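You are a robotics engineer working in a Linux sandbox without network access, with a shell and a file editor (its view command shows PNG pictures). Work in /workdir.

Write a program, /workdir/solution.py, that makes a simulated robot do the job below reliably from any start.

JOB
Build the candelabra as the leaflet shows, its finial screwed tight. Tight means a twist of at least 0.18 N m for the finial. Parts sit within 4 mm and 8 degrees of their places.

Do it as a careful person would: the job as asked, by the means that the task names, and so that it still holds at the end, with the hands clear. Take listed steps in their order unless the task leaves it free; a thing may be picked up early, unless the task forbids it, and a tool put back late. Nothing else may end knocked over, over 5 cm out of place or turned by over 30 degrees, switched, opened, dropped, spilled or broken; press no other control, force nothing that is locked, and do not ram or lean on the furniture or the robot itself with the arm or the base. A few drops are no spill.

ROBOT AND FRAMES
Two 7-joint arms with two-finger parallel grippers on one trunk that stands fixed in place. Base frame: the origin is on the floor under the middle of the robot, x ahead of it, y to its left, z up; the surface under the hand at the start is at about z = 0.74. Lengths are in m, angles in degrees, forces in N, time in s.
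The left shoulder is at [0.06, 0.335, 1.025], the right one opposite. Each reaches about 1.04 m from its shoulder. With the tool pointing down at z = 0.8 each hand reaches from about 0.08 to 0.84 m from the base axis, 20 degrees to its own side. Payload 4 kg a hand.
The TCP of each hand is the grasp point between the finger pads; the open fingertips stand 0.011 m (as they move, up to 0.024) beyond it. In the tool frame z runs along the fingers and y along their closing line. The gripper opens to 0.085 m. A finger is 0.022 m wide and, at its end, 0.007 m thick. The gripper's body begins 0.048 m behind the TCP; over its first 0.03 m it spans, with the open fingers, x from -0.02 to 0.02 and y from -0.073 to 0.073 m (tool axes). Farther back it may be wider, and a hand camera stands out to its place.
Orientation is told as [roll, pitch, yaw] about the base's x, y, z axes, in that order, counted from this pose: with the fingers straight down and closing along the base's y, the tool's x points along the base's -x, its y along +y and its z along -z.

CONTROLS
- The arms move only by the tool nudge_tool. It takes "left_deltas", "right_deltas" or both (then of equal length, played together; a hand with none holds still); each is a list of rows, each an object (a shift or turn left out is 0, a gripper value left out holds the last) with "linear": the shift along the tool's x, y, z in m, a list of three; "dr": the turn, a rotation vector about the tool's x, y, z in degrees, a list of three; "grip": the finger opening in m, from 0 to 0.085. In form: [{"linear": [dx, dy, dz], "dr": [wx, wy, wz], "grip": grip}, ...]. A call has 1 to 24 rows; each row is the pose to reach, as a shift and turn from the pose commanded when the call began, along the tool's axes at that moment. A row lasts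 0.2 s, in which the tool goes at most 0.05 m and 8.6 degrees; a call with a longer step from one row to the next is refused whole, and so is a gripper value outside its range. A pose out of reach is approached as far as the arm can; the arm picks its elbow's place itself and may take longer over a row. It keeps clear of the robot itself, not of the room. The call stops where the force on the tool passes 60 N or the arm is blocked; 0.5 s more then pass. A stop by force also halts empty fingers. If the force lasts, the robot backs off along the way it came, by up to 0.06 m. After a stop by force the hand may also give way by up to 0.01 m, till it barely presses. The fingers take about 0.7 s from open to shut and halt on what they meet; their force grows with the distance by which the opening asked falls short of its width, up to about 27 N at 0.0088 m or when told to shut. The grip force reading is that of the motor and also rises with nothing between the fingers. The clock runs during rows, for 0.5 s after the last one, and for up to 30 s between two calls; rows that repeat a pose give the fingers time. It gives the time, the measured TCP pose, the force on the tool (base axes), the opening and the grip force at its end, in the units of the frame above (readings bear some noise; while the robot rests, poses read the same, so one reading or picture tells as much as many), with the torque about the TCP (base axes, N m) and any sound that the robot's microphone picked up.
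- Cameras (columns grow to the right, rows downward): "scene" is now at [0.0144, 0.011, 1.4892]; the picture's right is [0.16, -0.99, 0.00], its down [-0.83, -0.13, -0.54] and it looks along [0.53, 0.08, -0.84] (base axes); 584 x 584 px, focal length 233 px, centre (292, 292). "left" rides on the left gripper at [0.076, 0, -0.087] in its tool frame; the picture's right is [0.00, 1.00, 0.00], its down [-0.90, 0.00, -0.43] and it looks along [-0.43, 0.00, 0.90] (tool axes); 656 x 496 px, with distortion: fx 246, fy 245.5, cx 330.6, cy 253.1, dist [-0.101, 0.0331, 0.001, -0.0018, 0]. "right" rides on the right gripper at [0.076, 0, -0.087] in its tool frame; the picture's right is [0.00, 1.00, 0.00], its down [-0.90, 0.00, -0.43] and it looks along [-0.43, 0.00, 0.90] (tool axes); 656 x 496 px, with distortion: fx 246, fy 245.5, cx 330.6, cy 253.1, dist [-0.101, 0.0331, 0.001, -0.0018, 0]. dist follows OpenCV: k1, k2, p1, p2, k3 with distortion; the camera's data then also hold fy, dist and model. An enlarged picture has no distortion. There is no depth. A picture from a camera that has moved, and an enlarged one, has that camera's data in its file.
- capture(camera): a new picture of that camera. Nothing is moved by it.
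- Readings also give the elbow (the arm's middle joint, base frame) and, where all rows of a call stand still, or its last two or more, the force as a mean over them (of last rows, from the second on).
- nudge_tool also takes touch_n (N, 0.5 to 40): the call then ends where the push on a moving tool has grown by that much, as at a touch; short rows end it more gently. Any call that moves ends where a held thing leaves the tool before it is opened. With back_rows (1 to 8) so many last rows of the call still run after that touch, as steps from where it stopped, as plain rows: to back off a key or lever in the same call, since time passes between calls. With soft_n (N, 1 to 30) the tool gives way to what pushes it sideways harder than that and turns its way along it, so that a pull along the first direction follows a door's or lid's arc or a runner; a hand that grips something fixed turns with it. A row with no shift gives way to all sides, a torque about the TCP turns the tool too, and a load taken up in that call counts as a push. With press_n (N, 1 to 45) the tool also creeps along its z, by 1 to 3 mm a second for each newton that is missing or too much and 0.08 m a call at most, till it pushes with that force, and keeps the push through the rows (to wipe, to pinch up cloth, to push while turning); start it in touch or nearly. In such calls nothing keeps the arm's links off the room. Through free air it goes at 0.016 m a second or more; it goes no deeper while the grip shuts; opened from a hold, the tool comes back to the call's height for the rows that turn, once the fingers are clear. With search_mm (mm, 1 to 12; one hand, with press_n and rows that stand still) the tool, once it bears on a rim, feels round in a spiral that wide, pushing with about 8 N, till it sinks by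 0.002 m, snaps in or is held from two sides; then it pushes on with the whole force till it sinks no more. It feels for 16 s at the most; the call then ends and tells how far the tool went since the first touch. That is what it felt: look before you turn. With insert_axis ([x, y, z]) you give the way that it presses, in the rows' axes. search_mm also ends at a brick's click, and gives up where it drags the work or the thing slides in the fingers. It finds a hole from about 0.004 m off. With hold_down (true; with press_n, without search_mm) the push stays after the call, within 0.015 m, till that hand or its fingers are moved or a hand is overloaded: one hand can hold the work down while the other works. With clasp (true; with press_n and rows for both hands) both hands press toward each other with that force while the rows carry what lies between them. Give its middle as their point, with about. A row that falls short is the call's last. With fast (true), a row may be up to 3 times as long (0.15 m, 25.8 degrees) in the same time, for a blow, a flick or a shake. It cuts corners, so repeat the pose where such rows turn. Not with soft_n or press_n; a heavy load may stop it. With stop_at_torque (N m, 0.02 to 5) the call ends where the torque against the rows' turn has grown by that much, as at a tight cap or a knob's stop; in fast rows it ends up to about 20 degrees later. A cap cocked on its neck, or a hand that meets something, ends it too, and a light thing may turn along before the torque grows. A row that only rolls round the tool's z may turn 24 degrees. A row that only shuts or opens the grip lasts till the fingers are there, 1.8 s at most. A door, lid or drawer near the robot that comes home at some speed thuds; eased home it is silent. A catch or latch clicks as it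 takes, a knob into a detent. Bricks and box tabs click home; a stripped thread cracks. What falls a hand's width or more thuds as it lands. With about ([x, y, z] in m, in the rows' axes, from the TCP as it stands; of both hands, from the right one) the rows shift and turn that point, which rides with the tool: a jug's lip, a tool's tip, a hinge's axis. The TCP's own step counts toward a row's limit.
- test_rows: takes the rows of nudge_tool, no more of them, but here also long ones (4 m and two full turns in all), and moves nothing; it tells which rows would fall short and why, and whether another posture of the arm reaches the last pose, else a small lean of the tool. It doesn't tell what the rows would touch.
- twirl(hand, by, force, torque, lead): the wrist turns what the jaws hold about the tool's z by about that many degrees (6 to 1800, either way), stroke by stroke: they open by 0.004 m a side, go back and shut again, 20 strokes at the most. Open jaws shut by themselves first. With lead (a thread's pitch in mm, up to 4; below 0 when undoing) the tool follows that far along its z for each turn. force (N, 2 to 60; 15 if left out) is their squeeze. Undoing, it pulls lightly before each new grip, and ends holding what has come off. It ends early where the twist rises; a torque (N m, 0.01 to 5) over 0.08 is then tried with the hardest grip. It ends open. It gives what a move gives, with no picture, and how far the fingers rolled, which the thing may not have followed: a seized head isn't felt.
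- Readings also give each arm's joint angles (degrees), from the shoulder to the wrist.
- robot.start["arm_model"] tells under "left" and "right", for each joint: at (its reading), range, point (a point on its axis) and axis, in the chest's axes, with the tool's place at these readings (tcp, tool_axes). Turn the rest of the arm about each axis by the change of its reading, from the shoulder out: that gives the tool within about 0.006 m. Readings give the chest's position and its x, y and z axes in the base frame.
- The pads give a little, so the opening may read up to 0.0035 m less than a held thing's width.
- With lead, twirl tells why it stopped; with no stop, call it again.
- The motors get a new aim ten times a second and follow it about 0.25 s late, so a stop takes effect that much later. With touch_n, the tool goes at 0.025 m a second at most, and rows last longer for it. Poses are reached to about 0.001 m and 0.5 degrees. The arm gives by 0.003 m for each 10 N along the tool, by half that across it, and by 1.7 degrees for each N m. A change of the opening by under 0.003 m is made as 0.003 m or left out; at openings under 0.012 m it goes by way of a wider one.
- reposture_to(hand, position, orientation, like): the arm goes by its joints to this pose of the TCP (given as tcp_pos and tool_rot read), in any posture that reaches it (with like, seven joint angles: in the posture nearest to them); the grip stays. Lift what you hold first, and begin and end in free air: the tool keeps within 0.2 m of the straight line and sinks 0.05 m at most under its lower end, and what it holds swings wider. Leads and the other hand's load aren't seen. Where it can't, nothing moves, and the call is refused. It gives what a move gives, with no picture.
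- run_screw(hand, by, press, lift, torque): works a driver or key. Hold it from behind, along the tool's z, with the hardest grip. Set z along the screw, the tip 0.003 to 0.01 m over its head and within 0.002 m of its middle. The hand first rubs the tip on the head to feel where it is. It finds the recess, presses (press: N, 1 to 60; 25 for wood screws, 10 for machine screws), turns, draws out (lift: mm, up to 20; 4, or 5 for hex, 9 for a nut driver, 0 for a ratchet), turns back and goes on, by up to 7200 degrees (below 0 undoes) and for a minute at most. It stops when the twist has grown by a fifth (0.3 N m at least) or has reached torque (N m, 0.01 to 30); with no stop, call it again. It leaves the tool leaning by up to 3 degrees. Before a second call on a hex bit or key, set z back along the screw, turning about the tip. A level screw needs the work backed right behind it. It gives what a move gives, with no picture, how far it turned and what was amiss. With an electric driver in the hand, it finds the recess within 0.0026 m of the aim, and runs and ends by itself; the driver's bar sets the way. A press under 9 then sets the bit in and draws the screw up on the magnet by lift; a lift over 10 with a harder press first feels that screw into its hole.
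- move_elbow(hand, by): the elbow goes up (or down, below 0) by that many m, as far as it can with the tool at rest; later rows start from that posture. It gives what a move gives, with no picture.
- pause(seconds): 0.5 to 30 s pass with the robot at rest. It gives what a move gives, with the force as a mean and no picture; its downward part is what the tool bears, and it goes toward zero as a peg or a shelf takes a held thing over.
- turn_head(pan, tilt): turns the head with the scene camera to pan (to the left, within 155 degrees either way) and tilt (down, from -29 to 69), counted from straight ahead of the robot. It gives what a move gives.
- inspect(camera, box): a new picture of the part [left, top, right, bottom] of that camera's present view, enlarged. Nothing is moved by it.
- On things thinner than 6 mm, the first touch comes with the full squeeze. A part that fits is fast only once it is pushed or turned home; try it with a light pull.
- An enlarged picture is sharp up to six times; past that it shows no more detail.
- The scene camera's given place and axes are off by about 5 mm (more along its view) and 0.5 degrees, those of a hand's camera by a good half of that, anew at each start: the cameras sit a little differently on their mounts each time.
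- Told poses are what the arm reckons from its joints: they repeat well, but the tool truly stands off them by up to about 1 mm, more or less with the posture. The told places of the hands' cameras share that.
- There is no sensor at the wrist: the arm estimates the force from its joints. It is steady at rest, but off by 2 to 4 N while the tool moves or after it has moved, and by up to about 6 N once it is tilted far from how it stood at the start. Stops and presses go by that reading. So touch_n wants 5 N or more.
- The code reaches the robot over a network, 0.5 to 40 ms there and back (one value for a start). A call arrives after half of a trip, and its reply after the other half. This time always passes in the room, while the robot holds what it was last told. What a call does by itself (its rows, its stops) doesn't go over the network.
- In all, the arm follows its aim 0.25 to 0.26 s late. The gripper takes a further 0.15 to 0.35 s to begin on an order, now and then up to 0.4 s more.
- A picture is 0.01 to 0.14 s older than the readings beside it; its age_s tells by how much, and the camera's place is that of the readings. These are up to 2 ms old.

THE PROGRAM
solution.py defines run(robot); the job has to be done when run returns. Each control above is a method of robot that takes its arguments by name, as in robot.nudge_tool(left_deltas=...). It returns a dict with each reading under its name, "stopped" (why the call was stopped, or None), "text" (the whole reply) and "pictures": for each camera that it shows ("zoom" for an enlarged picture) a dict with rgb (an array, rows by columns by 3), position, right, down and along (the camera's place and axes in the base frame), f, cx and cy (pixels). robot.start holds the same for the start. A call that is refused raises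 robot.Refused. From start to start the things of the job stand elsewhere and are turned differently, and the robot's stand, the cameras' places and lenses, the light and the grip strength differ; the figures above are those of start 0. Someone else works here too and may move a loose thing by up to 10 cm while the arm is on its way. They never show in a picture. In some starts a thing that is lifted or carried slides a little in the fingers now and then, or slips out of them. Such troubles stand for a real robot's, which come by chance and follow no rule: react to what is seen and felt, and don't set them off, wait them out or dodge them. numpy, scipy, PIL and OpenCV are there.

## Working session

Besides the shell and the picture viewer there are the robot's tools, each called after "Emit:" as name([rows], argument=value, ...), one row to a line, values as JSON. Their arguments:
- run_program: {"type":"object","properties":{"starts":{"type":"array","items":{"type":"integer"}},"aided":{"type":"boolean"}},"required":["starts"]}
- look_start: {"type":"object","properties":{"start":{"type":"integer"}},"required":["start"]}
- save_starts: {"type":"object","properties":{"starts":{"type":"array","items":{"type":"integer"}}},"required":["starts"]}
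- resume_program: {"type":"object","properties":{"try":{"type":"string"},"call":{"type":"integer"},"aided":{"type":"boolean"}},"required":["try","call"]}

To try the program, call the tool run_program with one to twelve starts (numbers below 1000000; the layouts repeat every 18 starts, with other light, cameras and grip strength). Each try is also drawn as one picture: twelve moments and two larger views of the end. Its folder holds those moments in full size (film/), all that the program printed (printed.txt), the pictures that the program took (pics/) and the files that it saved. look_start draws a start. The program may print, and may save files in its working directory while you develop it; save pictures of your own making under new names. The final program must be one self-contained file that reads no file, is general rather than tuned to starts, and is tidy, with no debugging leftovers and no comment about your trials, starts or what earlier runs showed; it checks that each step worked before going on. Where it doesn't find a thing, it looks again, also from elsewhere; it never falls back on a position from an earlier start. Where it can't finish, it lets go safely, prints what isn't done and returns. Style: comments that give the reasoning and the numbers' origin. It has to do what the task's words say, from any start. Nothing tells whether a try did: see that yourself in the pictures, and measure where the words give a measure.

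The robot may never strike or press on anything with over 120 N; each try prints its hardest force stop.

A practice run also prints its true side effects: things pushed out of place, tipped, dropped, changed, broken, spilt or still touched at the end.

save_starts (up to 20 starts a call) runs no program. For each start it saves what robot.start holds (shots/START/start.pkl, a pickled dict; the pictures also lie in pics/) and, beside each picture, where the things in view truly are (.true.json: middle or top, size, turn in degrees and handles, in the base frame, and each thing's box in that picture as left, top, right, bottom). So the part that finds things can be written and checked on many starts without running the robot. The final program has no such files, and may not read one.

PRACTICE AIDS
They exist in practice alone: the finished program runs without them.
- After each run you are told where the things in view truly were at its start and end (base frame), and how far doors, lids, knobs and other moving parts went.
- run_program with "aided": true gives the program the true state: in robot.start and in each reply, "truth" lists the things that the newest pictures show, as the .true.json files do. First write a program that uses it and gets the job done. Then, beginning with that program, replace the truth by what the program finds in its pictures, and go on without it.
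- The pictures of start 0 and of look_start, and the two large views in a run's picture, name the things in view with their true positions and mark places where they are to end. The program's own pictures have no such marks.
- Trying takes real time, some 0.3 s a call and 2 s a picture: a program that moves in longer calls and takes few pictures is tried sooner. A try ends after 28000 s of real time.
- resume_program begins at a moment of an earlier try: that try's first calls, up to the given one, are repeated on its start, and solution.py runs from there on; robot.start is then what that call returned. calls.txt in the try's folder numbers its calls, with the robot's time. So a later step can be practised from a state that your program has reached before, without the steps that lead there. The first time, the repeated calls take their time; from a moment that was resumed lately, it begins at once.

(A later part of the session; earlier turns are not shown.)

```bash
cd /workdir; cat dev/src/50_hand.py dev/src/60_plan.py
```

```text
# ---------------------------------------------------------------- moving a hand

class Trouble(Exception):
    """A step didn't go as planned; the state of the work has to be looked at anew."""


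def between(A, B, share):
    turned = Rotation.from_rotvec(share * rotation_vector(A[:3, :3].T @ B[:3, :3]), degrees=True)
    return pose(A[:3, 3] + share * (B[:3, 3] - A[:3, 3]), A[:3, :3] @ turned.as_matrix())


def apart(A, B):
    """The distance and the angle between two poses."""
    return np.linalg.norm(A[:3, 3] - B[:3, 3]), np.linalg.norm(rotation_vector(A[:3, :3].T @ B[:3, :3]))


def steps(path, metres, degrees):
    """Evenly spaced poses along a path, without its first one."""
    lengths = [max(np.divide(apart(A, B), (metres, degrees))) for A, B in zip(path, path[1:])]
    marks = np.r_[0, np.cumsum(lengths)]
    places = np.interp(np.linspace(0, marks[-1], max(2, 1 + int(np.ceil(marks[-1]))))[1:], marks, range(len(path)))
    legs = np.minimum(places.astype(int), len(path) - 2)
    return [between(path[i], path[i + 1], place - i) for i, place in zip(legs, places)]


class Hand:
    """One arm with its gripper and camera."""

    # The links, from the robot's arm model: upper arm, forearm, wrist to TCP.
    UPPER, FORE, WRIST = 0.4208, 0.3144, 0.3095
    NEAREST, FARTHEST = 0.27, 0.718  # shoulder to wrist, with the elbow bent by 140 and 25 degrees
    PARKED = [-32, 18, 31, 58, -10, 106, 16]  # the joints' angles at the parking pose

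    def __init__(self, robot, readings, side):
        self.robot, self.readings, self.side = robot, readings, side
        self.sign = 1 if side == "left" else -1
        self.shoulder = np.array([0.06, 0.335 * self.sign, 1.025])
        # High at its own side, the arm is out of the head camera's view of the table.
        self.park = self.compose(np.array([0.33, 0.66 * self.sign, 1.2]), -Z, 0)
        self.correction = np.eye(4)
        self.lens = robot.capture(camera=side)["pictures"][side]
        self.mount = inverse(self.tool) @ camera_pose(self.lens)
        self.held = self.hold = None  # the thing in the fingers and its pose in the tool frame
        self.grip = None              # the grip that it was taken with

    @property
    def tool(self):
        angles = Rotation.from_euler("xyz", self.readings[self.side + "_tool_rot"], degrees=True)
        return pose(self.readings[self.side + "_tcp_pos"], angles.as_matrix() @ DOWN)

    @property
    def opening(self):
        return float(np.clip(self.readings[self.side + "_gripper_width"], 0, FULL))

    @property
    def joints(self):
        return self.readings[self.side + "_joint angles"]

    def call(self, control, **arguments):
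        try:
            reply = getattr(self.robot, control)(**arguments)
        except self.robot.Refused as refusal:
            raise Trouble(f"{control} was refused: {refusal}") from refusal
        self.readings.update(reply)
        if self.held:
            self.held.T = self.tool @ self.hold
        return reply

    def nudge(self, rows, **options):
        """Returns why the robot stopped, if it did."""
        return self.call("nudge_tool", **{self.side + "_deltas": rows}, **options)["stopped"]

    def links(self, position, z):
        """Shoulder-to-wrist distance, elbow, wrist, and the elbow's outward direction, with the elbow up."""
        wrist = position - self.WRIST * z
        span = np.linalg.norm(wrist - self.shoulder, axis=-1, keepdims=True)
        out = (wrist - self.shoulder) / span
        lean = Z + 0.2 * self.sign * Y
        up = unit(lean - (out @ lean)[..., None] * out)
        ahead = np.minimum((span ** 2 + self.UPPER ** 2 - self.FORE ** 2) / (2 * span), self.UPPER)
        return span[..., 0], self.shoulder + ahead * out + np.sqrt(self.UPPER ** 2 - ahead ** 2) * up, wrist, up

    def roll(self, T):
        """The last joint's angle for tool poses: 0 with the camera on the side away from the elbow."""
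        _, elbow, wrist, _ = self.links(T[..., :3, 3], T[..., :3, 2])
        forearm = np.einsum("...ij,...i->...j", T[..., :3, :3], wrist - elbow)
        return np.degrees(np.arctan2(forearm[..., 1], forearm[..., 0]))

    def compose(self, position, z, roll):
        """The tool pose with this position, direction and last joint's angle."""
        _, elbow, wrist, _ = self.links(position, z)
        y = rot(z, -roll) @ unit(np.cross(z, wrist - elbow))
        return pose(position, np.c_[np.cross(y, z), y, z])

    def strain(self, T):
        """How awkward tool poses are for the arm: 0 is easy, infinite is out of its range."""
        z = T[..., :3, 2]
        span, elbow, wrist, up = self.links(T[..., :3, 3], z)
        forearm = unit(wrist - elbow)
        bend = np.degrees(np.arccos(np.clip(np.sum(forearm * z, axis=-1), -1, 1)))
        hinges = np.sum(unit(np.cross(up, forearm)) * unit(np.cross(forearm, z)), axis=-1)
        twist = np.degrees(np.arccos(np.clip(hinges, -1, 1)))
        tilt = np.degrees(np.arccos(np.clip(-z[..., 2], -1, 1)))
        # Each goes from 0 where it begins to matter to 1 at its limit. The joints end at 117 degrees
        # (bend) and 175 (roll); a straight wrist is singular.
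        shares = np.clip([(span - 0.68) / (self.FARTHEST - 0.68), (0.33 - span) / (0.33 - self.NEAREST),
                          (bend - 95) / 16, (40 - bend) / 22, (twist - 55) / 35,
                          (abs(self.roll(T)) - 110) / 50, tilt / 63], 0, None)
        return np.where(shares.max(0) < 1, np.sum(shares ** 2, axis=0), np.inf)

    def within_reach(self, position, z):
        """The position, drawn in toward the shoulder or pushed out from it if the arm needs that."""
        offset = position - self.WRIST * z - self.shoulder
        level = np.hypot(*offset[:2])
        limits = np.sqrt(np.maximum(np.array([self.NEAREST + 0.03, self.FARTHEST - 0.015]) ** 2 - offset[2] ** 2, 0.04))
        return position + (np.clip(level, *limits) - level) * unit(offset * (1, 1, 0))

    def route(self, A, B, height):
        """Poses from A to B by way of a height. The last joint turns evenly, so it stays off its stop."""
        rolls = [self.roll(A), self.roll(B)]
        if max(apart(A, self.tool)) < 1e-3:  # near half a turn, only the joint's reading tells which way it is wound
            rolls[0] -= 360 * round((self.sign * self.joints[6] + rolls[0]) / 360)
        tops = [np.r_[T[:2, 3], max(T[2, 3], height)] for T in (A, B)]
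        count = 1 + int(max(np.linalg.norm(tops[1] - tops[0]) / 0.05, abs(rolls[1] - rolls[0]) / 15,
                            angle(A[:3, 2], B[:3, 2]) / 10))
        path = [A]
        for s in np.linspace(0, 1, count + 1):
            z = unit((1 - s) * A[:3, 2] + s * B[:3, 2])
            position = self.within_reach((1 - s) * tops[0] + s * tops[1], z)
            path.append(self.compose(position, z, (1 - s) * rolls[0] + s * rolls[1]))
        return path + [B]

    def rows(self, poses):
        """The robot reads a row's turn literally, so past half a turn it has to go on counting."""
        start, turned, rows = inverse(self.tool), np.zeros(3), []
        for T in poses:
            least = rotation_vector(start @ T)
            turned = min((least + whole * unit(least) for whole in (0, -360, 360)), key=lambda v: np.linalg.norm(v - turned))
            rows.append({"linear": (start @ T)[:3, 3].tolist(), "dr": turned.tolist()})
        return rows

    def play(self, poses, grip=None, **options):
        """One row for each pose; returns why the robot stopped, if it did."""
        for first in range(0, len(poses), 21):  # 21 rows of 8 degrees stay under half a turn
            lead = steps([self.tool, poses[first]], 0.048, 8.4)
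            rows = self.rows(lead[:4] + poses[first + 1:first + 21])
            if len(lead) > 4:
                return "the arm fell short of its way"
            if grip is not None:
                rows[0]["grip"] = float(grip)
            if stopped := self.nudge(rows, **options):
                return stopped
        return None

    def move(self, path, pace=0.045, grip=None, **options):
        """Follow a path through free air."""
        stopped = self.play(steps([self.tool, *path], pace, 8), grip, **options)
        distance, degrees = apart(self.tool, path[-1])
        # Rows count from the pose last commanded, which after a push may lie some mm off the measured one.
        if not stopped and distance < 0.015 and degrees < 8 and (distance > 3 * MM or degrees > 2):
            log("  correcting", np.round((self.tool - path[-1])[:3, 3] * 1e3, 1), round(degrees, 1))
            stopped = self.play([path[-1]], **options)
            distance, degrees = apart(self.tool, path[-1])
        if stopped or distance > 5 * MM or degrees > 3:
            log("  miss", np.round((self.tool - path[-1])[:3, 3] * 1e3, 1), round(degrees, 1), posture_text(self))
            raise Trouble(f"the {self.side} hand didn't arrive: {stopped or 'it fell short'}")

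    def press(self, poses, direction, force):
        """Go through some poses while creeping on in a direction with a set force."""
        return self.nudge(self.rows(poses), press_n=force, insert_axis=(direction @ self.tool[:3, :3]).tolist())

    def set_fingers(self, opening):
        self.nudge([{"grip": float(opening)}])

    def grips(self, width):
        """Whether the shut fingers stand at a part's width. The pads give, so they read up to 3.5 mm too little."""
        return -4.5 * MM < self.opening - width < 3 * MM

    def can_follow(self, path):
        """The robot's own word on a path from where the tool is."""
        metres, degrees = 0.1, 25
        while len(poses := steps([self.tool, *path], metres, degrees)) > 24:
            metres, degrees = 1.2 * metres, 1.2 * degrees
        try:
            reply = self.robot.test_rows(**{self.side + "_deltas": self.rows(poses)})
        except self.robot.Refused:
            return False
        if reply.get(self.side + " hand would fall short"): log("    why", self.side, len(poses), "(" + str(reply.get(self.side + " hand would fall short")).split("(", 1)[-1][:110].replace("(1 is at the shoulder)", ""))
        return not reply.get(self.side + " hand would fall short")

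    def untangle(self):
        """If the robot has swung the elbow far from where it is reckoned with, rise and park by the joints."""
        elbow = self.links(self.tool[:3, 3], self.tool[:3, 2])[1]
        if np.linalg.norm(self.readings[self.side + "_elbow"] - elbow) > 0.2 or abs(self.joints[6]) > 174:
            log("  UNTANGLE", posture_text(self))
            self.play(steps([self.tool, shifted(self.tool, Z * max(0.01, TABLE + 0.4 - self.tool[2, 3]))], 0.03, 8))
            angles = Rotation.from_matrix(self.park[:3, :3] @ DOWN).as_euler("xyz", degrees=True)
            self.call("reposture_to", hand=self.side, position=self.park[:3, 3].tolist(), orientation=angles.tolist(),
                      like=self.PARKED)

    def look(self, points):
        """An enlarged picture that just holds some points."""
        seen = apply(inverse(self.tool @ self.mount @ self.correction), points)
        flat = np.clip(seen[:, :2] / np.maximum(seen[:, 2:], 0.02), -1.2, 1.2)
        square = np.sum(flat ** 2, axis=1, keepdims=True)
        k1, k2 = self.lens["dist"][:2]
        pixels = self.lens["f"] * flat * (1 + k1 * square + k2 * square ** 2) + (self.lens["cx"], self.lens["cy"])
        size = np.array(self.lens["rgb"].shape[1::-1])
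        low = np.clip(pixels.min(0) - 12, 0, size - 60)
        high = np.clip(pixels.max(0) + 12, low + 50, size - 1)
        picture = self.robot.inspect(camera=self.side, box=[int(v) for v in (*low, *high)])["pictures"]["zoom"]
        return View(picture, self.correction, self.tool, self.opening)


# ---------------------------------------------------------------- the things and their places

class Thing:
    def __init__(self, shape, T):
        self.shape, self.T = shape, T
        self.setbacks = 0  # how often it has failed to go in since it was taken

    @property
    def middle(self):
        return apply(self.T, self.shape.centre)

    @property
    def cloud(self):
        return apply(self.T, self.shape.cloud)

    @property
    def skin(self):
        return apply(self.T, self.shape.skin)

    @property
    def tilt(self):
        return angle(self.T[:3, 2], Z)


class Place:
    """Where a part belongs: at a fixed pose on the part of another place."""

    def __init__(self, shape, base, offset, entry):
        self.shape, self.base, self.offset = shape, base, offset
        self.entry = entry * MM  # how far above its seat the part first meets what it goes on or into
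        self.part = None

    @property
    def T(self):
        return self.base.part.T @ self.offset


def places_of_the_leaflet():
    """All places in the leaflet's order; the heights follow from the parts' sizes."""
    foot = Place(FOOT, None, None, 0)
    ball, hub, finial = (Place(shape, foot, pose(Z * height * MM), 148 - height)
                         for shape, height in ((BALL, 60), (HUB, 110), (FINIAL, 136)))
    arms = [Place(ARM, hub, turn(Z, 90 * k) @ pose(np.array([20.6, 0, 5.6]) * MM), 20.4) for k in range(4)]
    dishes = [Place(DISH, arm, pose(np.array([91, 0, 35.8]) * MM), 24.2) for arm in arms]
    candles = [Place(CANDLE, arm, pose(np.array([91, 0, 40]) * MM), 20) for arm in arms]
    return [foot, ball, hub, finial, *arms, *dishes, *candles]


# ---------------------------------------------------------------- grips

class Grip:
    """A way to hold a shape. `tool` is the tool's pose in the shape's frame.

    The pads close along y on a point that lies `depth` beyond the TCP. The tool comes from the
    shape's top, leaning about y by `pitch`; above 0 that puts the camera over the part.
    """

    def __init__(self, point, y, pitch, depth, width, cost, fine=True):
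        z = rot(y, pitch) @ -Z if abs(y[2]) < 0.5 else rot(Z, pitch) @ X
        self.tool = pose(np.array(point) * MM - depth * MM * z, np.c_[np.cross(y, z), y, z])
        self.width, self.cost = width * MM, cost
        self.fine = fine  # good enough to build the part in with


def on_axis(tool):
    """Whether a tool (in a round part's frame) can twirl it: within 3 degrees and 2 mm of its axis."""
    return angle(tool[:3, 2], -Z) < 3 and np.hypot(*tool[:2, 3]) < 2 * MM


def present_grip(hand):
    """The grip that a hand has on what it holds, after any sliding."""
    grip = copy.copy(hand.grip)
    grip.tool = inverse(hand.hold)
    grip.fine = on_axis(grip.tool) if hand.held.shape is FINIAL else grip.fine
    return grip


def grips_of(thing):
    """The grips worth trying on a thing as it lies, the deeper and straighter ones cheaper."""
    shape, standing = thing.shape, thing.tilt < 35
    level = heading(np.cross(thing.T[2, :3], Z))  # the closing line that is level on a lying part
    around = np.arange(15, 375, 30 if shape is BALL else 15) if standing else (level, level + 180)
    pitches = (0, 30, 45, -30) if standing else (45, -45, 33, -33, 57, -57, 90, -90)

    def round_grips(point, width, depths, azimuths=around, cost=0.0, fine=True):
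        return [Grip(point, along(a), p, d, width, cost + 0.3 * k + 0.1 * (p < 0), fine)
                for a in azimuths for p in pitches for k, d in enumerate(depths)]

    if shape is FOOT:
        return round_grips((0, 0, 120), 8, (8,))
    if shape is BALL:
        return round_grips((0, 0, 25), 49, (6, 12))
    if shape is HUB:
        return round_grips((0, 0, 15), 60, (7, 13, 18))
    if shape is DISH:
        return round_grips((0, 0, 14), 59, (9, 14, 18))
    if shape is CANDLE:
        return round_grips((0, 0, 85), 20, (6,) if standing else (17, 23))
    if shape is FINIAL:
        grips = round_grips((0, 0, 35), 26, (8,) if standing else (14, 20.5))
        for grip in grips:
            grip.fine = on_axis(grip.tool)
        up = heading(-thing.T[2, :3])
        return grips + [Grip((0, 0, 30), y, up, 10, 60, 2, False) for y in (Z, -Z) if not standing]
    # An arm is built in by the top of its arch, best with the peg toward the camera. Lying, it is
    # taken by its cup, which has to be closed on in the arm's plane.
    sides = (0, 180, 15, 165, -15, 195)
    cup = round_grips((91, 0, 50), 26.8, (17, 20), around if standing else sides, 1, False)
    arch = [Grip((23, 0, 45), y, p, d, 9.6, cost + 0.3 * k) for y, cost in ((Y, 0), (-Y, 0.8))
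            for p in (0, 20, -20, 35, -35) for k, d in enumerate((8, 15))]
    return arch + cup if standing else cup


# ---------------------------------------------------------------- planning a pick and a placing

HOVER = 0.09  # from this far back along the tool the hand's camera sees a part past the fingers


def backed(T, distance):
    return shifted(T, -distance * T[:3, 2])


def box_round(points):
    return np.array([[points.min(0), points.max(0)]])


class Plan:
    """A hand takes a thing with a grip and sets it at a goal: a place, or a spot on the table."""

    def __init__(self, hand, thing, grip, rise, goal, place):
        self.hand, self.thing, self.grip, self.rise, self.goal, self.place = hand, thing, grip, rise, goal, place
        self.pick, self.put = thing.T @ grip.tool, goal @ grip.tool
        self.opening = self.release = None  # how wide the fingers stand before the pick and after the placing

    def lift(self, pick):
        """The way out from the pick: clear of any hole the part stands in, then back along the tool."""
        up = shifted(pick, self.rise)
        return [up, backed(up, 0 if self.thing.shape is FOOT else 0.04)]

    def over(self, put):
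        """Where the part waits above its goal, off to the side so that the camera sees the goal."""
        if self.place is None:
            return shifted(put, Z * (0.008 if self.thing.shape is FOOT else 0.035))
        return shifted(put, Z * (self.place.entry + 0.022) - 0.04 * unit(put[:3, 0] * (1, 1, 0)))


class Room:
    """All that a hand and its load must keep clear of."""

    def __init__(self, things):
        self.points = np.concatenate([t.cloud for t in things])
        self.tall = self.points[self.points[:, 2] > TABLE + 0.1]

    def rise(self, thing):
        """The shift that takes a thing 7 mm clear of whatever it stands in, on or against."""
        up, tree = thing.T[:3, 2] if thing.tilt < 12 else Z, cKDTree(self.points)
        heights = np.arange(0.008, 0.1, 0.004)
        return up * next((h for h in heights if tree.query(thing.cloud + up * h)[0].min() > 7 * MM), heights[-1])

    def clearance(self, hand, T, opening, load=None):
        """The least distance of hand, load and forearm from the things, and of the hand from the table."""
        boxes = hand_boxes(opening)
        least = min(headroom(boxes, T) + 2 * MM, gap(boxes if load is None else np.r_[boxes, load], T, self.points))
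        if load is not None:
            least = min(least, headroom(load, T) + 0.01)
        # The forearm is 0.05 m in radius; as much again at the elbow, whose place the robot picks.
        _, elbow, wrist, _ = hand.links(T[:3, 3], T[:3, 2])
        share = np.clip((self.tall - wrist) @ (elbow - wrist) / hand.FORE ** 2, 0, 1)
        distance = np.linalg.norm(self.tall - wrist - share[:, None] * (elbow - wrist), axis=1)
        return (distance - 0.055 - 0.05 * share).min(initial=least)

    def along(self, hand, path, opening, load=None, pace=0.015, give_up=0.0):
        least = 1
        for T in [path[0]] + steps(path, pace, 8):
            least = min(least, self.clearance(hand, T, opening, load))
            if least < give_up:
                break
        return least

    def route(self, hand, A, B, opening, load=None):
        """The lowest free way between two poses. The arm cuts corners, hence 25 mm to spare on the way."""
        ends = [self.clearance(hand, T, opening, load) for T in (A, B)]
        for height in max(A[2, 3], B[2, 3]) + np.array([-1, 0, 0.03, 0.06, 0.1, 0.15, 0.2, 0.26]):
            path = hand.route(A, B, height)
            poses = steps(path, 0.02, 10)
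            if np.isfinite(hand.strain(np.array(poses[1:-1] or [B]))).mean() < 0.8:
                continue
            for T in poses:
                need = min(0.025, *(end - 2 * MM + 0.3 * apart(T, E)[0] for end, E in zip(ends, (A, B))))
                if self.clearance(hand, T, opening, load) < need:
                    break
            else:
                return path
        return None


def plans(hands, thing, goals, others):
    """The workable plans for a thing, the best first. Goals are (pose, place or None, cost)."""
    shape, room = thing.shape, Room(others)
    holders = [hand for hand in hands if hand.held is thing]
    grips = [present_grip(hand) for hand in holders] or grips_of(thing)
    grips = [g for g in grips if goals and (g.fine or goals[0][1] is None)]
    if not grips:
        return
    hands, rise = holders or hands, room.rise(thing)
    tools = np.array([g.tool for g in grips])
    picks, puts = thing.T @ tools, np.array([g[0] for g in goals]) @ tools[:, None]
    heights = np.array([0.035 if place is None else place.entry + 0.03 for _, place, _ in goals])
    costs = []
    for hand in hands:
        hovers, overs = picks.copy(), puts.copy()
        hovers[:, :3, 3] += 0.04 * Z - 0.04 * picks[:, :3, 2]
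        overs[..., 2, 3] += heights
        # Turning and travelling cost time, and the hand that is at work already is the nearer one.
        rolls = hand.roll(picks)
        first = (np.maximum(hand.strain(picks), hand.strain(hovers)) + [g.cost for g in grips]
                 + abs(rolls - hand.roll(hand.tool)) / 900 + np.linalg.norm(thing.middle - hand.tool[:3, 3]) / 2)
        first = np.zeros(1) if holders else first
        costs.append(first[:, None] + np.maximum(hand.strain(puts), hand.strain(overs)) + [g[2] for g in goals]
                     + abs(hand.roll(puts) - rolls[:, None]) / 900)
    costs = np.array(costs)
    checked = {}

    def freedom(plan, at, T, way, load):
        """The best opening for the fingers at a pose, and the clearance on the ways in and out."""
        key = (plan.hand.side, T is plan.goal, *np.round(at[:3].ravel(), 3))
        if key not in checked:
            width, own = plan.grip.width, apply(T, shape.cloud)
            best = (-1, 0)
            if gap(hand_boxes(width + 3 * MM), at, own) > 0:
                for spare in (0.018, 0.009):
                    opening = min(width + spare, FULL)
                    free = room.along(plan.hand, [at, backed(at, HOVER)], opening)
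                    free = min(free, *(3 * MM + gap(hand_boxes(opening), backed(at, d), own) for d in (0, 0.015, 0.03)))
                    best = max(best, (free, opening), key=lambda b: min(b[0], 7 * MM))
                    if best[0] > 7 * MM or best[0] < -0.01:
                        break
            if best[0] > 0:
                best = min(best[0], room.along(plan.hand, [at, *way], width),
                           4 * MM + room.clearance(plan.hand, way[-1], width, load)), best[1]
            checked[key] = best
        return checked[key]

    waiting = []
    for index in np.argsort(costs, axis=None)[:np.isfinite(costs).sum()]:
        while waiting and waiting[0][0] <= costs.flat[index]:
            yield heapq.heappop(waiting)[2]
        h, g, k = np.unravel_index(index, costs.shape)
        plan = Plan(hands[h], thing, grips[g], rise, *goals[k][:2])
        load = box_round(apply(inverse(plan.grip.tool), shape.cloud))
        at_pick, plan.opening = (1, None) if holders else freedom(plan, plan.pick, thing.T, plan.lift(plan.pick), load)
        if at_pick < 2.5 * MM:
            continue
        at_goal, plan.release = freedom(plan, plan.put, plan.goal, [shifted(plan.put, Z * heights[k]), plan.over(plan.put)], load)
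        if at_goal >= 2.5 * MM:
            plan.cost = costs.flat[index] + sum(max(0, 1 - free / (7 * MM)) for free in (at_pick, at_goal))
            heapq.heappush(waiting, (plan.cost, index, plan))
    while waiting:
        yield heapq.heappop(waiting)[2]
```

```bash
cd /workdir; cat dev/src/70_bench.py
```

```text
# ---------------------------------------------------------------- knowing where things are

KIT = {LEAFLET: 1, RACK: 1, BLOCK: 1, FOOT: 1, CANDLE: 4, HUB: 1, DISH: 4, ARM: 4, FINIAL: 1, BALL: 1}
FURNITURE = (LEAFLET, RACK, BLOCK)


def skins(things):
    return np.concatenate([t.skin for t in things if t.shape not in (BALL, LEAFLET)] + [np.zeros((0, 3))])


def cube(middle, half):
    return middle + half * np.array(list(itertools.product((-1, 1), repeat=3)))


class Bench:
    """The two hands, and what is known of the table and the things on it."""

    def __init__(self, robot):
        self.robot = robot
        readings = dict(robot.start)
        self.hands = [Hand(robot, readings, side) for side in ("left", "right")]
        self.places = places_of_the_leaflet()
        self.things = []
        self.table = None
        self.gone = []                 # things that a close look didn't find where they seemed to be
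        self.head_error = np.zeros(3)  # what has to be added to a place seen by the head camera

    @property
    def foot(self):
        return self.places[0].part

    @property
    def built(self):
        return [p.part for p in self.places if p.part]

    @property
    def holder(self):
        return next((hand for hand in self.hands if hand.held), None)

    def loose(self, shape=None):
        return [t for t in self.things if t not in self.built and t.shape not in FURNITURE and shape in (None, t.shape)]

    def others(self, thing):
        return [t for t in self.things if t is not thing]

    def near(self, thing, distance):
        return [t for t in self.others(thing) if all(t is not hand.held for hand in self.hands)
                and np.linalg.norm(t.middle - thing.middle) < distance + t.shape.radius]

    def missing(self):
        return [shape for shape, count in KIT.items() for _ in range(count - sum(t.shape is shape for t in self.things))]

    # -------- travelling

    def make_room(self, hand):
        """Only one hand is over the table at a time."""
        for other in self.hands:
            if other is not hand and apart(other.tool, other.park)[0] > 0.02:
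                self.travel(other, other.park)

    def travel(self, hand, goal, grip=None):
        """Bring a hand, and what it holds, to a pose."""
        if goal is not hand.park:
            self.make_room(hand)
        distance, degrees = apart(hand.tool, goal)
        if distance < 2 * MM and degrees < 1 and grip is None:
            return
        load = box_round(apply(hand.hold, hand.held.shape.cloud)) if hand.held else None
        if self.things:
            path = Room(self.others(hand.held)).route(hand, hand.tool, goal, max(hand.opening, grip or 0), load)
        else:
            path = hand.route(hand.tool, goal, hand.park[2, 3])
        if path is None:
            raise Trouble(f"no free way for the {hand.side} hand")
        hand.move(path[1:], grip=grip)

    def viewpoint(self, hand, point, distance, roll=None, slant=(0.2, 0)):
        """A free pose, fingers down, with the camera about that far above a point.

        `slant` moves the camera along the tool's x and y, as a share of the distance.
        """
        room = Room(self.others(hand.held))
        roll = np.clip(hand.roll(hand.tool), -100, 100) if roll is None else roll
        for more in (0, 0.05, 0.1, 0.15, 0.2):
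            position = point + (distance + more + CAMERA[2]) * Z
            axes = hand.compose(hand.within_reach(position, -Z), -Z, roll)[:3, :2]
            T = hand.compose(hand.within_reach(position + axes @ (distance * np.array(slant) - CAMERA[:2]), -Z), -Z, roll)
            if room.clearance(hand, T, FULL) > 0.025:
                break
        return T

    # -------- finding things

    def search(self, view, shapes, ignored=()):
        """Add the things of these shapes that a view shows besides the known and the ignored ones."""
        finder = Finder(view)
        if self.table is None:
            self.table = finder.table_outline()
        for thing in [*self.things, *ignored]:
            finder.strike(thing.shape, thing.T)
        for shape in dict.fromkeys(shapes):
            found = []
            for holder in (t for t in self.things if shape is CANDLE and t.shape is BLOCK):
                # Candles in their block hide each other, so its holes are tried, the nearest first.
                holes = apply(holder.T, np.array([(x, 0, 6) for x in (-87, -29, 29, 87)]) * MM)
                for hole in sorted(holes, key=lambda p: np.linalg.norm(p - view.T[:3, 3])):
                    T, quality = fit_pose(CANDLE, [view], pose(hole), spread(2, 0.5))
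                    if finder.merit(CANDLE, T, quality) > 0.15 and len(found) < shapes.count(CANDLE):
                        found.append((T, 0))
                        finder.strike(CANDLE, T)
            found += finder.find(shape, shapes.count(shape) - len(found), self.table)
            self.things += [Thing(shape, T) for T, _ in found]
            log("found", shape.name, [(np.round(apply(T, shape.centre), 3).tolist(), round(m, 2)) for T, m in found])

    def head_view(self):
        """The whole table, pieced together from enlarged pictures of the head camera."""
        for hand in self.hands:
            self.travel(hand, hand.park)
        self.hands[0].call("turn_head", pan=3, tilt=56)
        tiles = [self.robot.inspect(camera="scene", box=[u, v, u + 150, v + 150])["pictures"]["zoom"]
                 for v in (150, 285) for u in (82, 217, 352)]
        view = View(mosaic(tiles), np.eye(4))
        view.T = shifted(view.T, self.head_error)
        return view

    def survey(self):
        """Find anew, with the head camera, all that isn't built in or held. Returns what is no longer seen."""
        view = self.head_view()
        keep(view, [], "head")
        before, self.things = self.things, []
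        self.search(view, FURNITURE)
        self.things += [t for t in before if t.shape in self.missing() and t.shape in FURNITURE]
        if not self.foot or not self.stands_still(view):
            self.search(view, [FOOT])
        for foot in self.loose(FOOT):
            if self.foot:
                self.things.remove(foot)
                self.follow_foot(view, foot.middle)
        self.things += self.built + [hand.held for hand in self.hands if hand.held]
        self.search(view, self.missing(), self.gone)
        unseen = []
        for old in (t for t in before if t not in self.things):
            same = [t for t in self.things if t.shape is old.shape and np.linalg.norm(t.middle - old.middle) < 8 * MM]
            if not same:
                unseen.append(old)
            elif apart(same[0].T, old.T)[1] < 15:
                same[0].T = old.T  # it may have been measured from near by
        return unseen

    def sweep(self, first=()):
        """Look for what is missing from above with the hands' cameras: at some points, then all over the table."""
        for x, y in [*(p[:2] for p in first), *itertools.product((0.38, 0.62), (0.39, 0.13, -0.13, -0.39))]:
            if not self.missing():
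                break
            hand, point = self.hands[int(y < 0)], np.array([x, y, TABLE])
            self.travel(hand, self.viewpoint(hand, point, 0.42), FULL)
            view = hand.look(cube(point, (0.19, 0.19, 0.02)))
            keep(view, [], "sweep")
            self.search(view, self.missing())

    def stands_still(self, view):
        others = skins([t for t in self.built if t is not self.foot])
        T, quality = fit_pose(FOOT, [view], self.foot.T, spread((3, 3, 0.3), 0.1), others=others)
        log("  foot still?", np.round((T - self.foot.T)[:3, 3] * 1e3, 1), round(quality, 2))
        return quality > 0.4 and apart(T, self.foot.T)[0] < 5 * MM

    def follow_foot(self, view, middle):
        """Carry what is built along to where the foot now stands, turned as the hub and arms show."""
        shift = (middle - self.foot.middle) * (1, 1, 0)
        finder = Finder(view)
        showing = [t for t in self.built if t.shape in (HUB, ARM)]

        def agreement(move):
            if len(showing) == 1:
                return fit_pose(HUB, [view], move @ showing[0].T, spread(1.5, (0.3, 0.3, 3)))[1]
            return sum(finder.scores(t.shape, move @ t.T, 1).max() for t in showing)

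        moves = [turn(Z, d, middle) @ pose(shift) for d in sorted(range(-180, 180, 4), key=abs)]
        move = max(moves[:23] if len(showing) == 1 else moves, key=agreement)
        for thing in self.built:
            thing.T = move @ thing.T

    def calibrate(self, hand):
        """Learn how a hand's camera really sits, from the foot seen with the wrist turned four ways."""
        for _ in range(3):
            views, seen = [], []
            for roll, slant in ((-125, (0.3, 0.35)), (-45, (-0.1, -0.3)), (35, (0, 0.3)), (125, (0.3, -0.35))):
                self.travel(hand, self.viewpoint(hand, self.foot.T[:3, 3], 0.28, roll * hand.sign, slant), FULL)
                views.append(hand.look(np.r_[cube(self.foot.T[:3, 3], (0.09, 0.09, 0)), self.foot.cloud]))
                seen.append(Finder(views[-1]).refine(FOOT, self.foot.T)[0][:3, 3])
            guess, others = np.mean(seen, axis=0), skins(self.near(self.foot, 0.1))

            def correction(x):
                return nudged(np.eye(4), x, np.eye(4))

            def place(x):
                return [inverse(v.told @ correction(x)) @ pose(np.r_[guess[:2], TABLE] + x[6:]) for v in views]

            x, quality = fit(FOOT, views, place, np.r_[spread(4, 0.4), 0.01, 0.01, 0.0004], None,
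                             [apply(inverse(v.T), others) for v in views], (9, 6, 4, 2.5, 1.5, 1, 0.6, 0.6))
            for v, T in zip(views, place(x)): keep(v, [(FOOT, v.T @ T)], "cal")
            log("calibrate", hand.side, np.round(x[:3] * 1e3, 1), np.round(np.degrees(x[3:6]), 2), np.round(guess + x[6:], 4), round(quality, 2))
            if quality > 0.45:
                hand.correction = correction(x)
                return np.r_[guess[:2] + x[6:8], TABLE]
            self.survey()
        raise Trouble("the foot can't be made out with the hand's camera")

    def locate(self, finder, thing, guess):
        """Fit a loose thing anew near a guess; returns the merit of the fit and the pose."""
        shape, view, others = thing.shape, finder.view, skins(self.near(thing, 0.1))
        T = finder.refine(shape, guess)[0]
        T, quality = fit_pose(shape, [view], T, shape.unrest, others=others, tries=6, enough=shape.good)
        if quality < shape.good and shape not in FURNITURE:  # it may rest on something
            freer = fit_pose(shape, [view], T, spread(4, 8), others=others, tries=12, enough=0.7)
            T, quality = max((T, quality + 0.08), freer, key=lambda f: f[1])
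        merit = finder.merit(shape, T, quality)
        log("  locate", shape.name, np.round((apply(T, shape.centre) - thing.middle) * 1e3, 1), "at", np.round(apply(T, shape.centre), 4), "tilt", round(angle(T[:3, 2], Z), 1), "q", round(quality, 2), "merit", round(merit, 2))
        return merit, T

    def close_look(self, hand, thing):
        """Look at a loose thing and its neighbours from where the hand is; tells whether it is still there."""
        view = hand.look(np.r_[cube(thing.middle, (0.09, 0.09, 0)), thing.cloud])
        finder, shape = Finder(view), thing.shape
        neighbours = self.near(thing, 0.07)
        for other in neighbours:
            share = view.shows(apply(finder.seen_from, other.cloud)).mean()
            if other not in self.built and share > (0.4 if other.shape in FURNITURE else 0.9):
                T, quality = fit_pose(other.shape, [view], other.T, other.shape.unrest, others=skins(self.near(other, 0.1)))
                if quality > other.shape.good and apart(T, other.T)[0] < 0.01:
                    other.T = T
        merit, T = self.locate(finder, thing, thing.T)
        if merit < 2 * shape.least:  # it may lie otherwise than it seemed from afar
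            for other in neighbours:
                finder.strike(other.shape, other.T)
            square = cv2.convexHull(cube(thing.middle, 0.04 + shape.radius)[:, :2].astype(np.float32))
            fits = [self.locate(finder, thing, guess) for guess, _ in copy.deepcopy(finder).find(shape, 1, square)]
            merit, T = max([(merit, T)] + fits, key=lambda f: f[0])
        keep(view, [(shape, T)] + [(t.shape, t.T) for t in neighbours], "look_" + shape.name)
        if merit > shape.least:
            thing.T = T
        return merit > shape.least

    def in_hand(self, hand, view):
        """Measure how the held part sits in the fingers, where it may have slid; tells whether that worked."""
        shape = hand.held.shape
        # It slides and swivels between the pads; out of their plane it can hardly turn.
        sigma = spread((2, 0.8, 3), (0.7, 4, 0.1 if hand.grip.fine else 1.5))
        T, quality = fit_pose(shape, [view], view.tool @ hand.hold, sigma, view.tool @ pose(Z * 0.01), tries=24, enough=shape.good)
        change = apart(hand.hold, inverse(view.tool) @ T)
        log("  in hand", shape.name, np.round((inverse(view.tool) @ T - hand.hold)[:3, 3] * 1e3, 1), round(change[1], 1), "q", round(quality, 2))
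        if quality < 0.5 * shape.good:
            keep(view, [(shape, T)], "lost_" + shape.name)
            return False
        hand.hold, hand.held.T = inverse(view.tool) @ T, T
        return True
```

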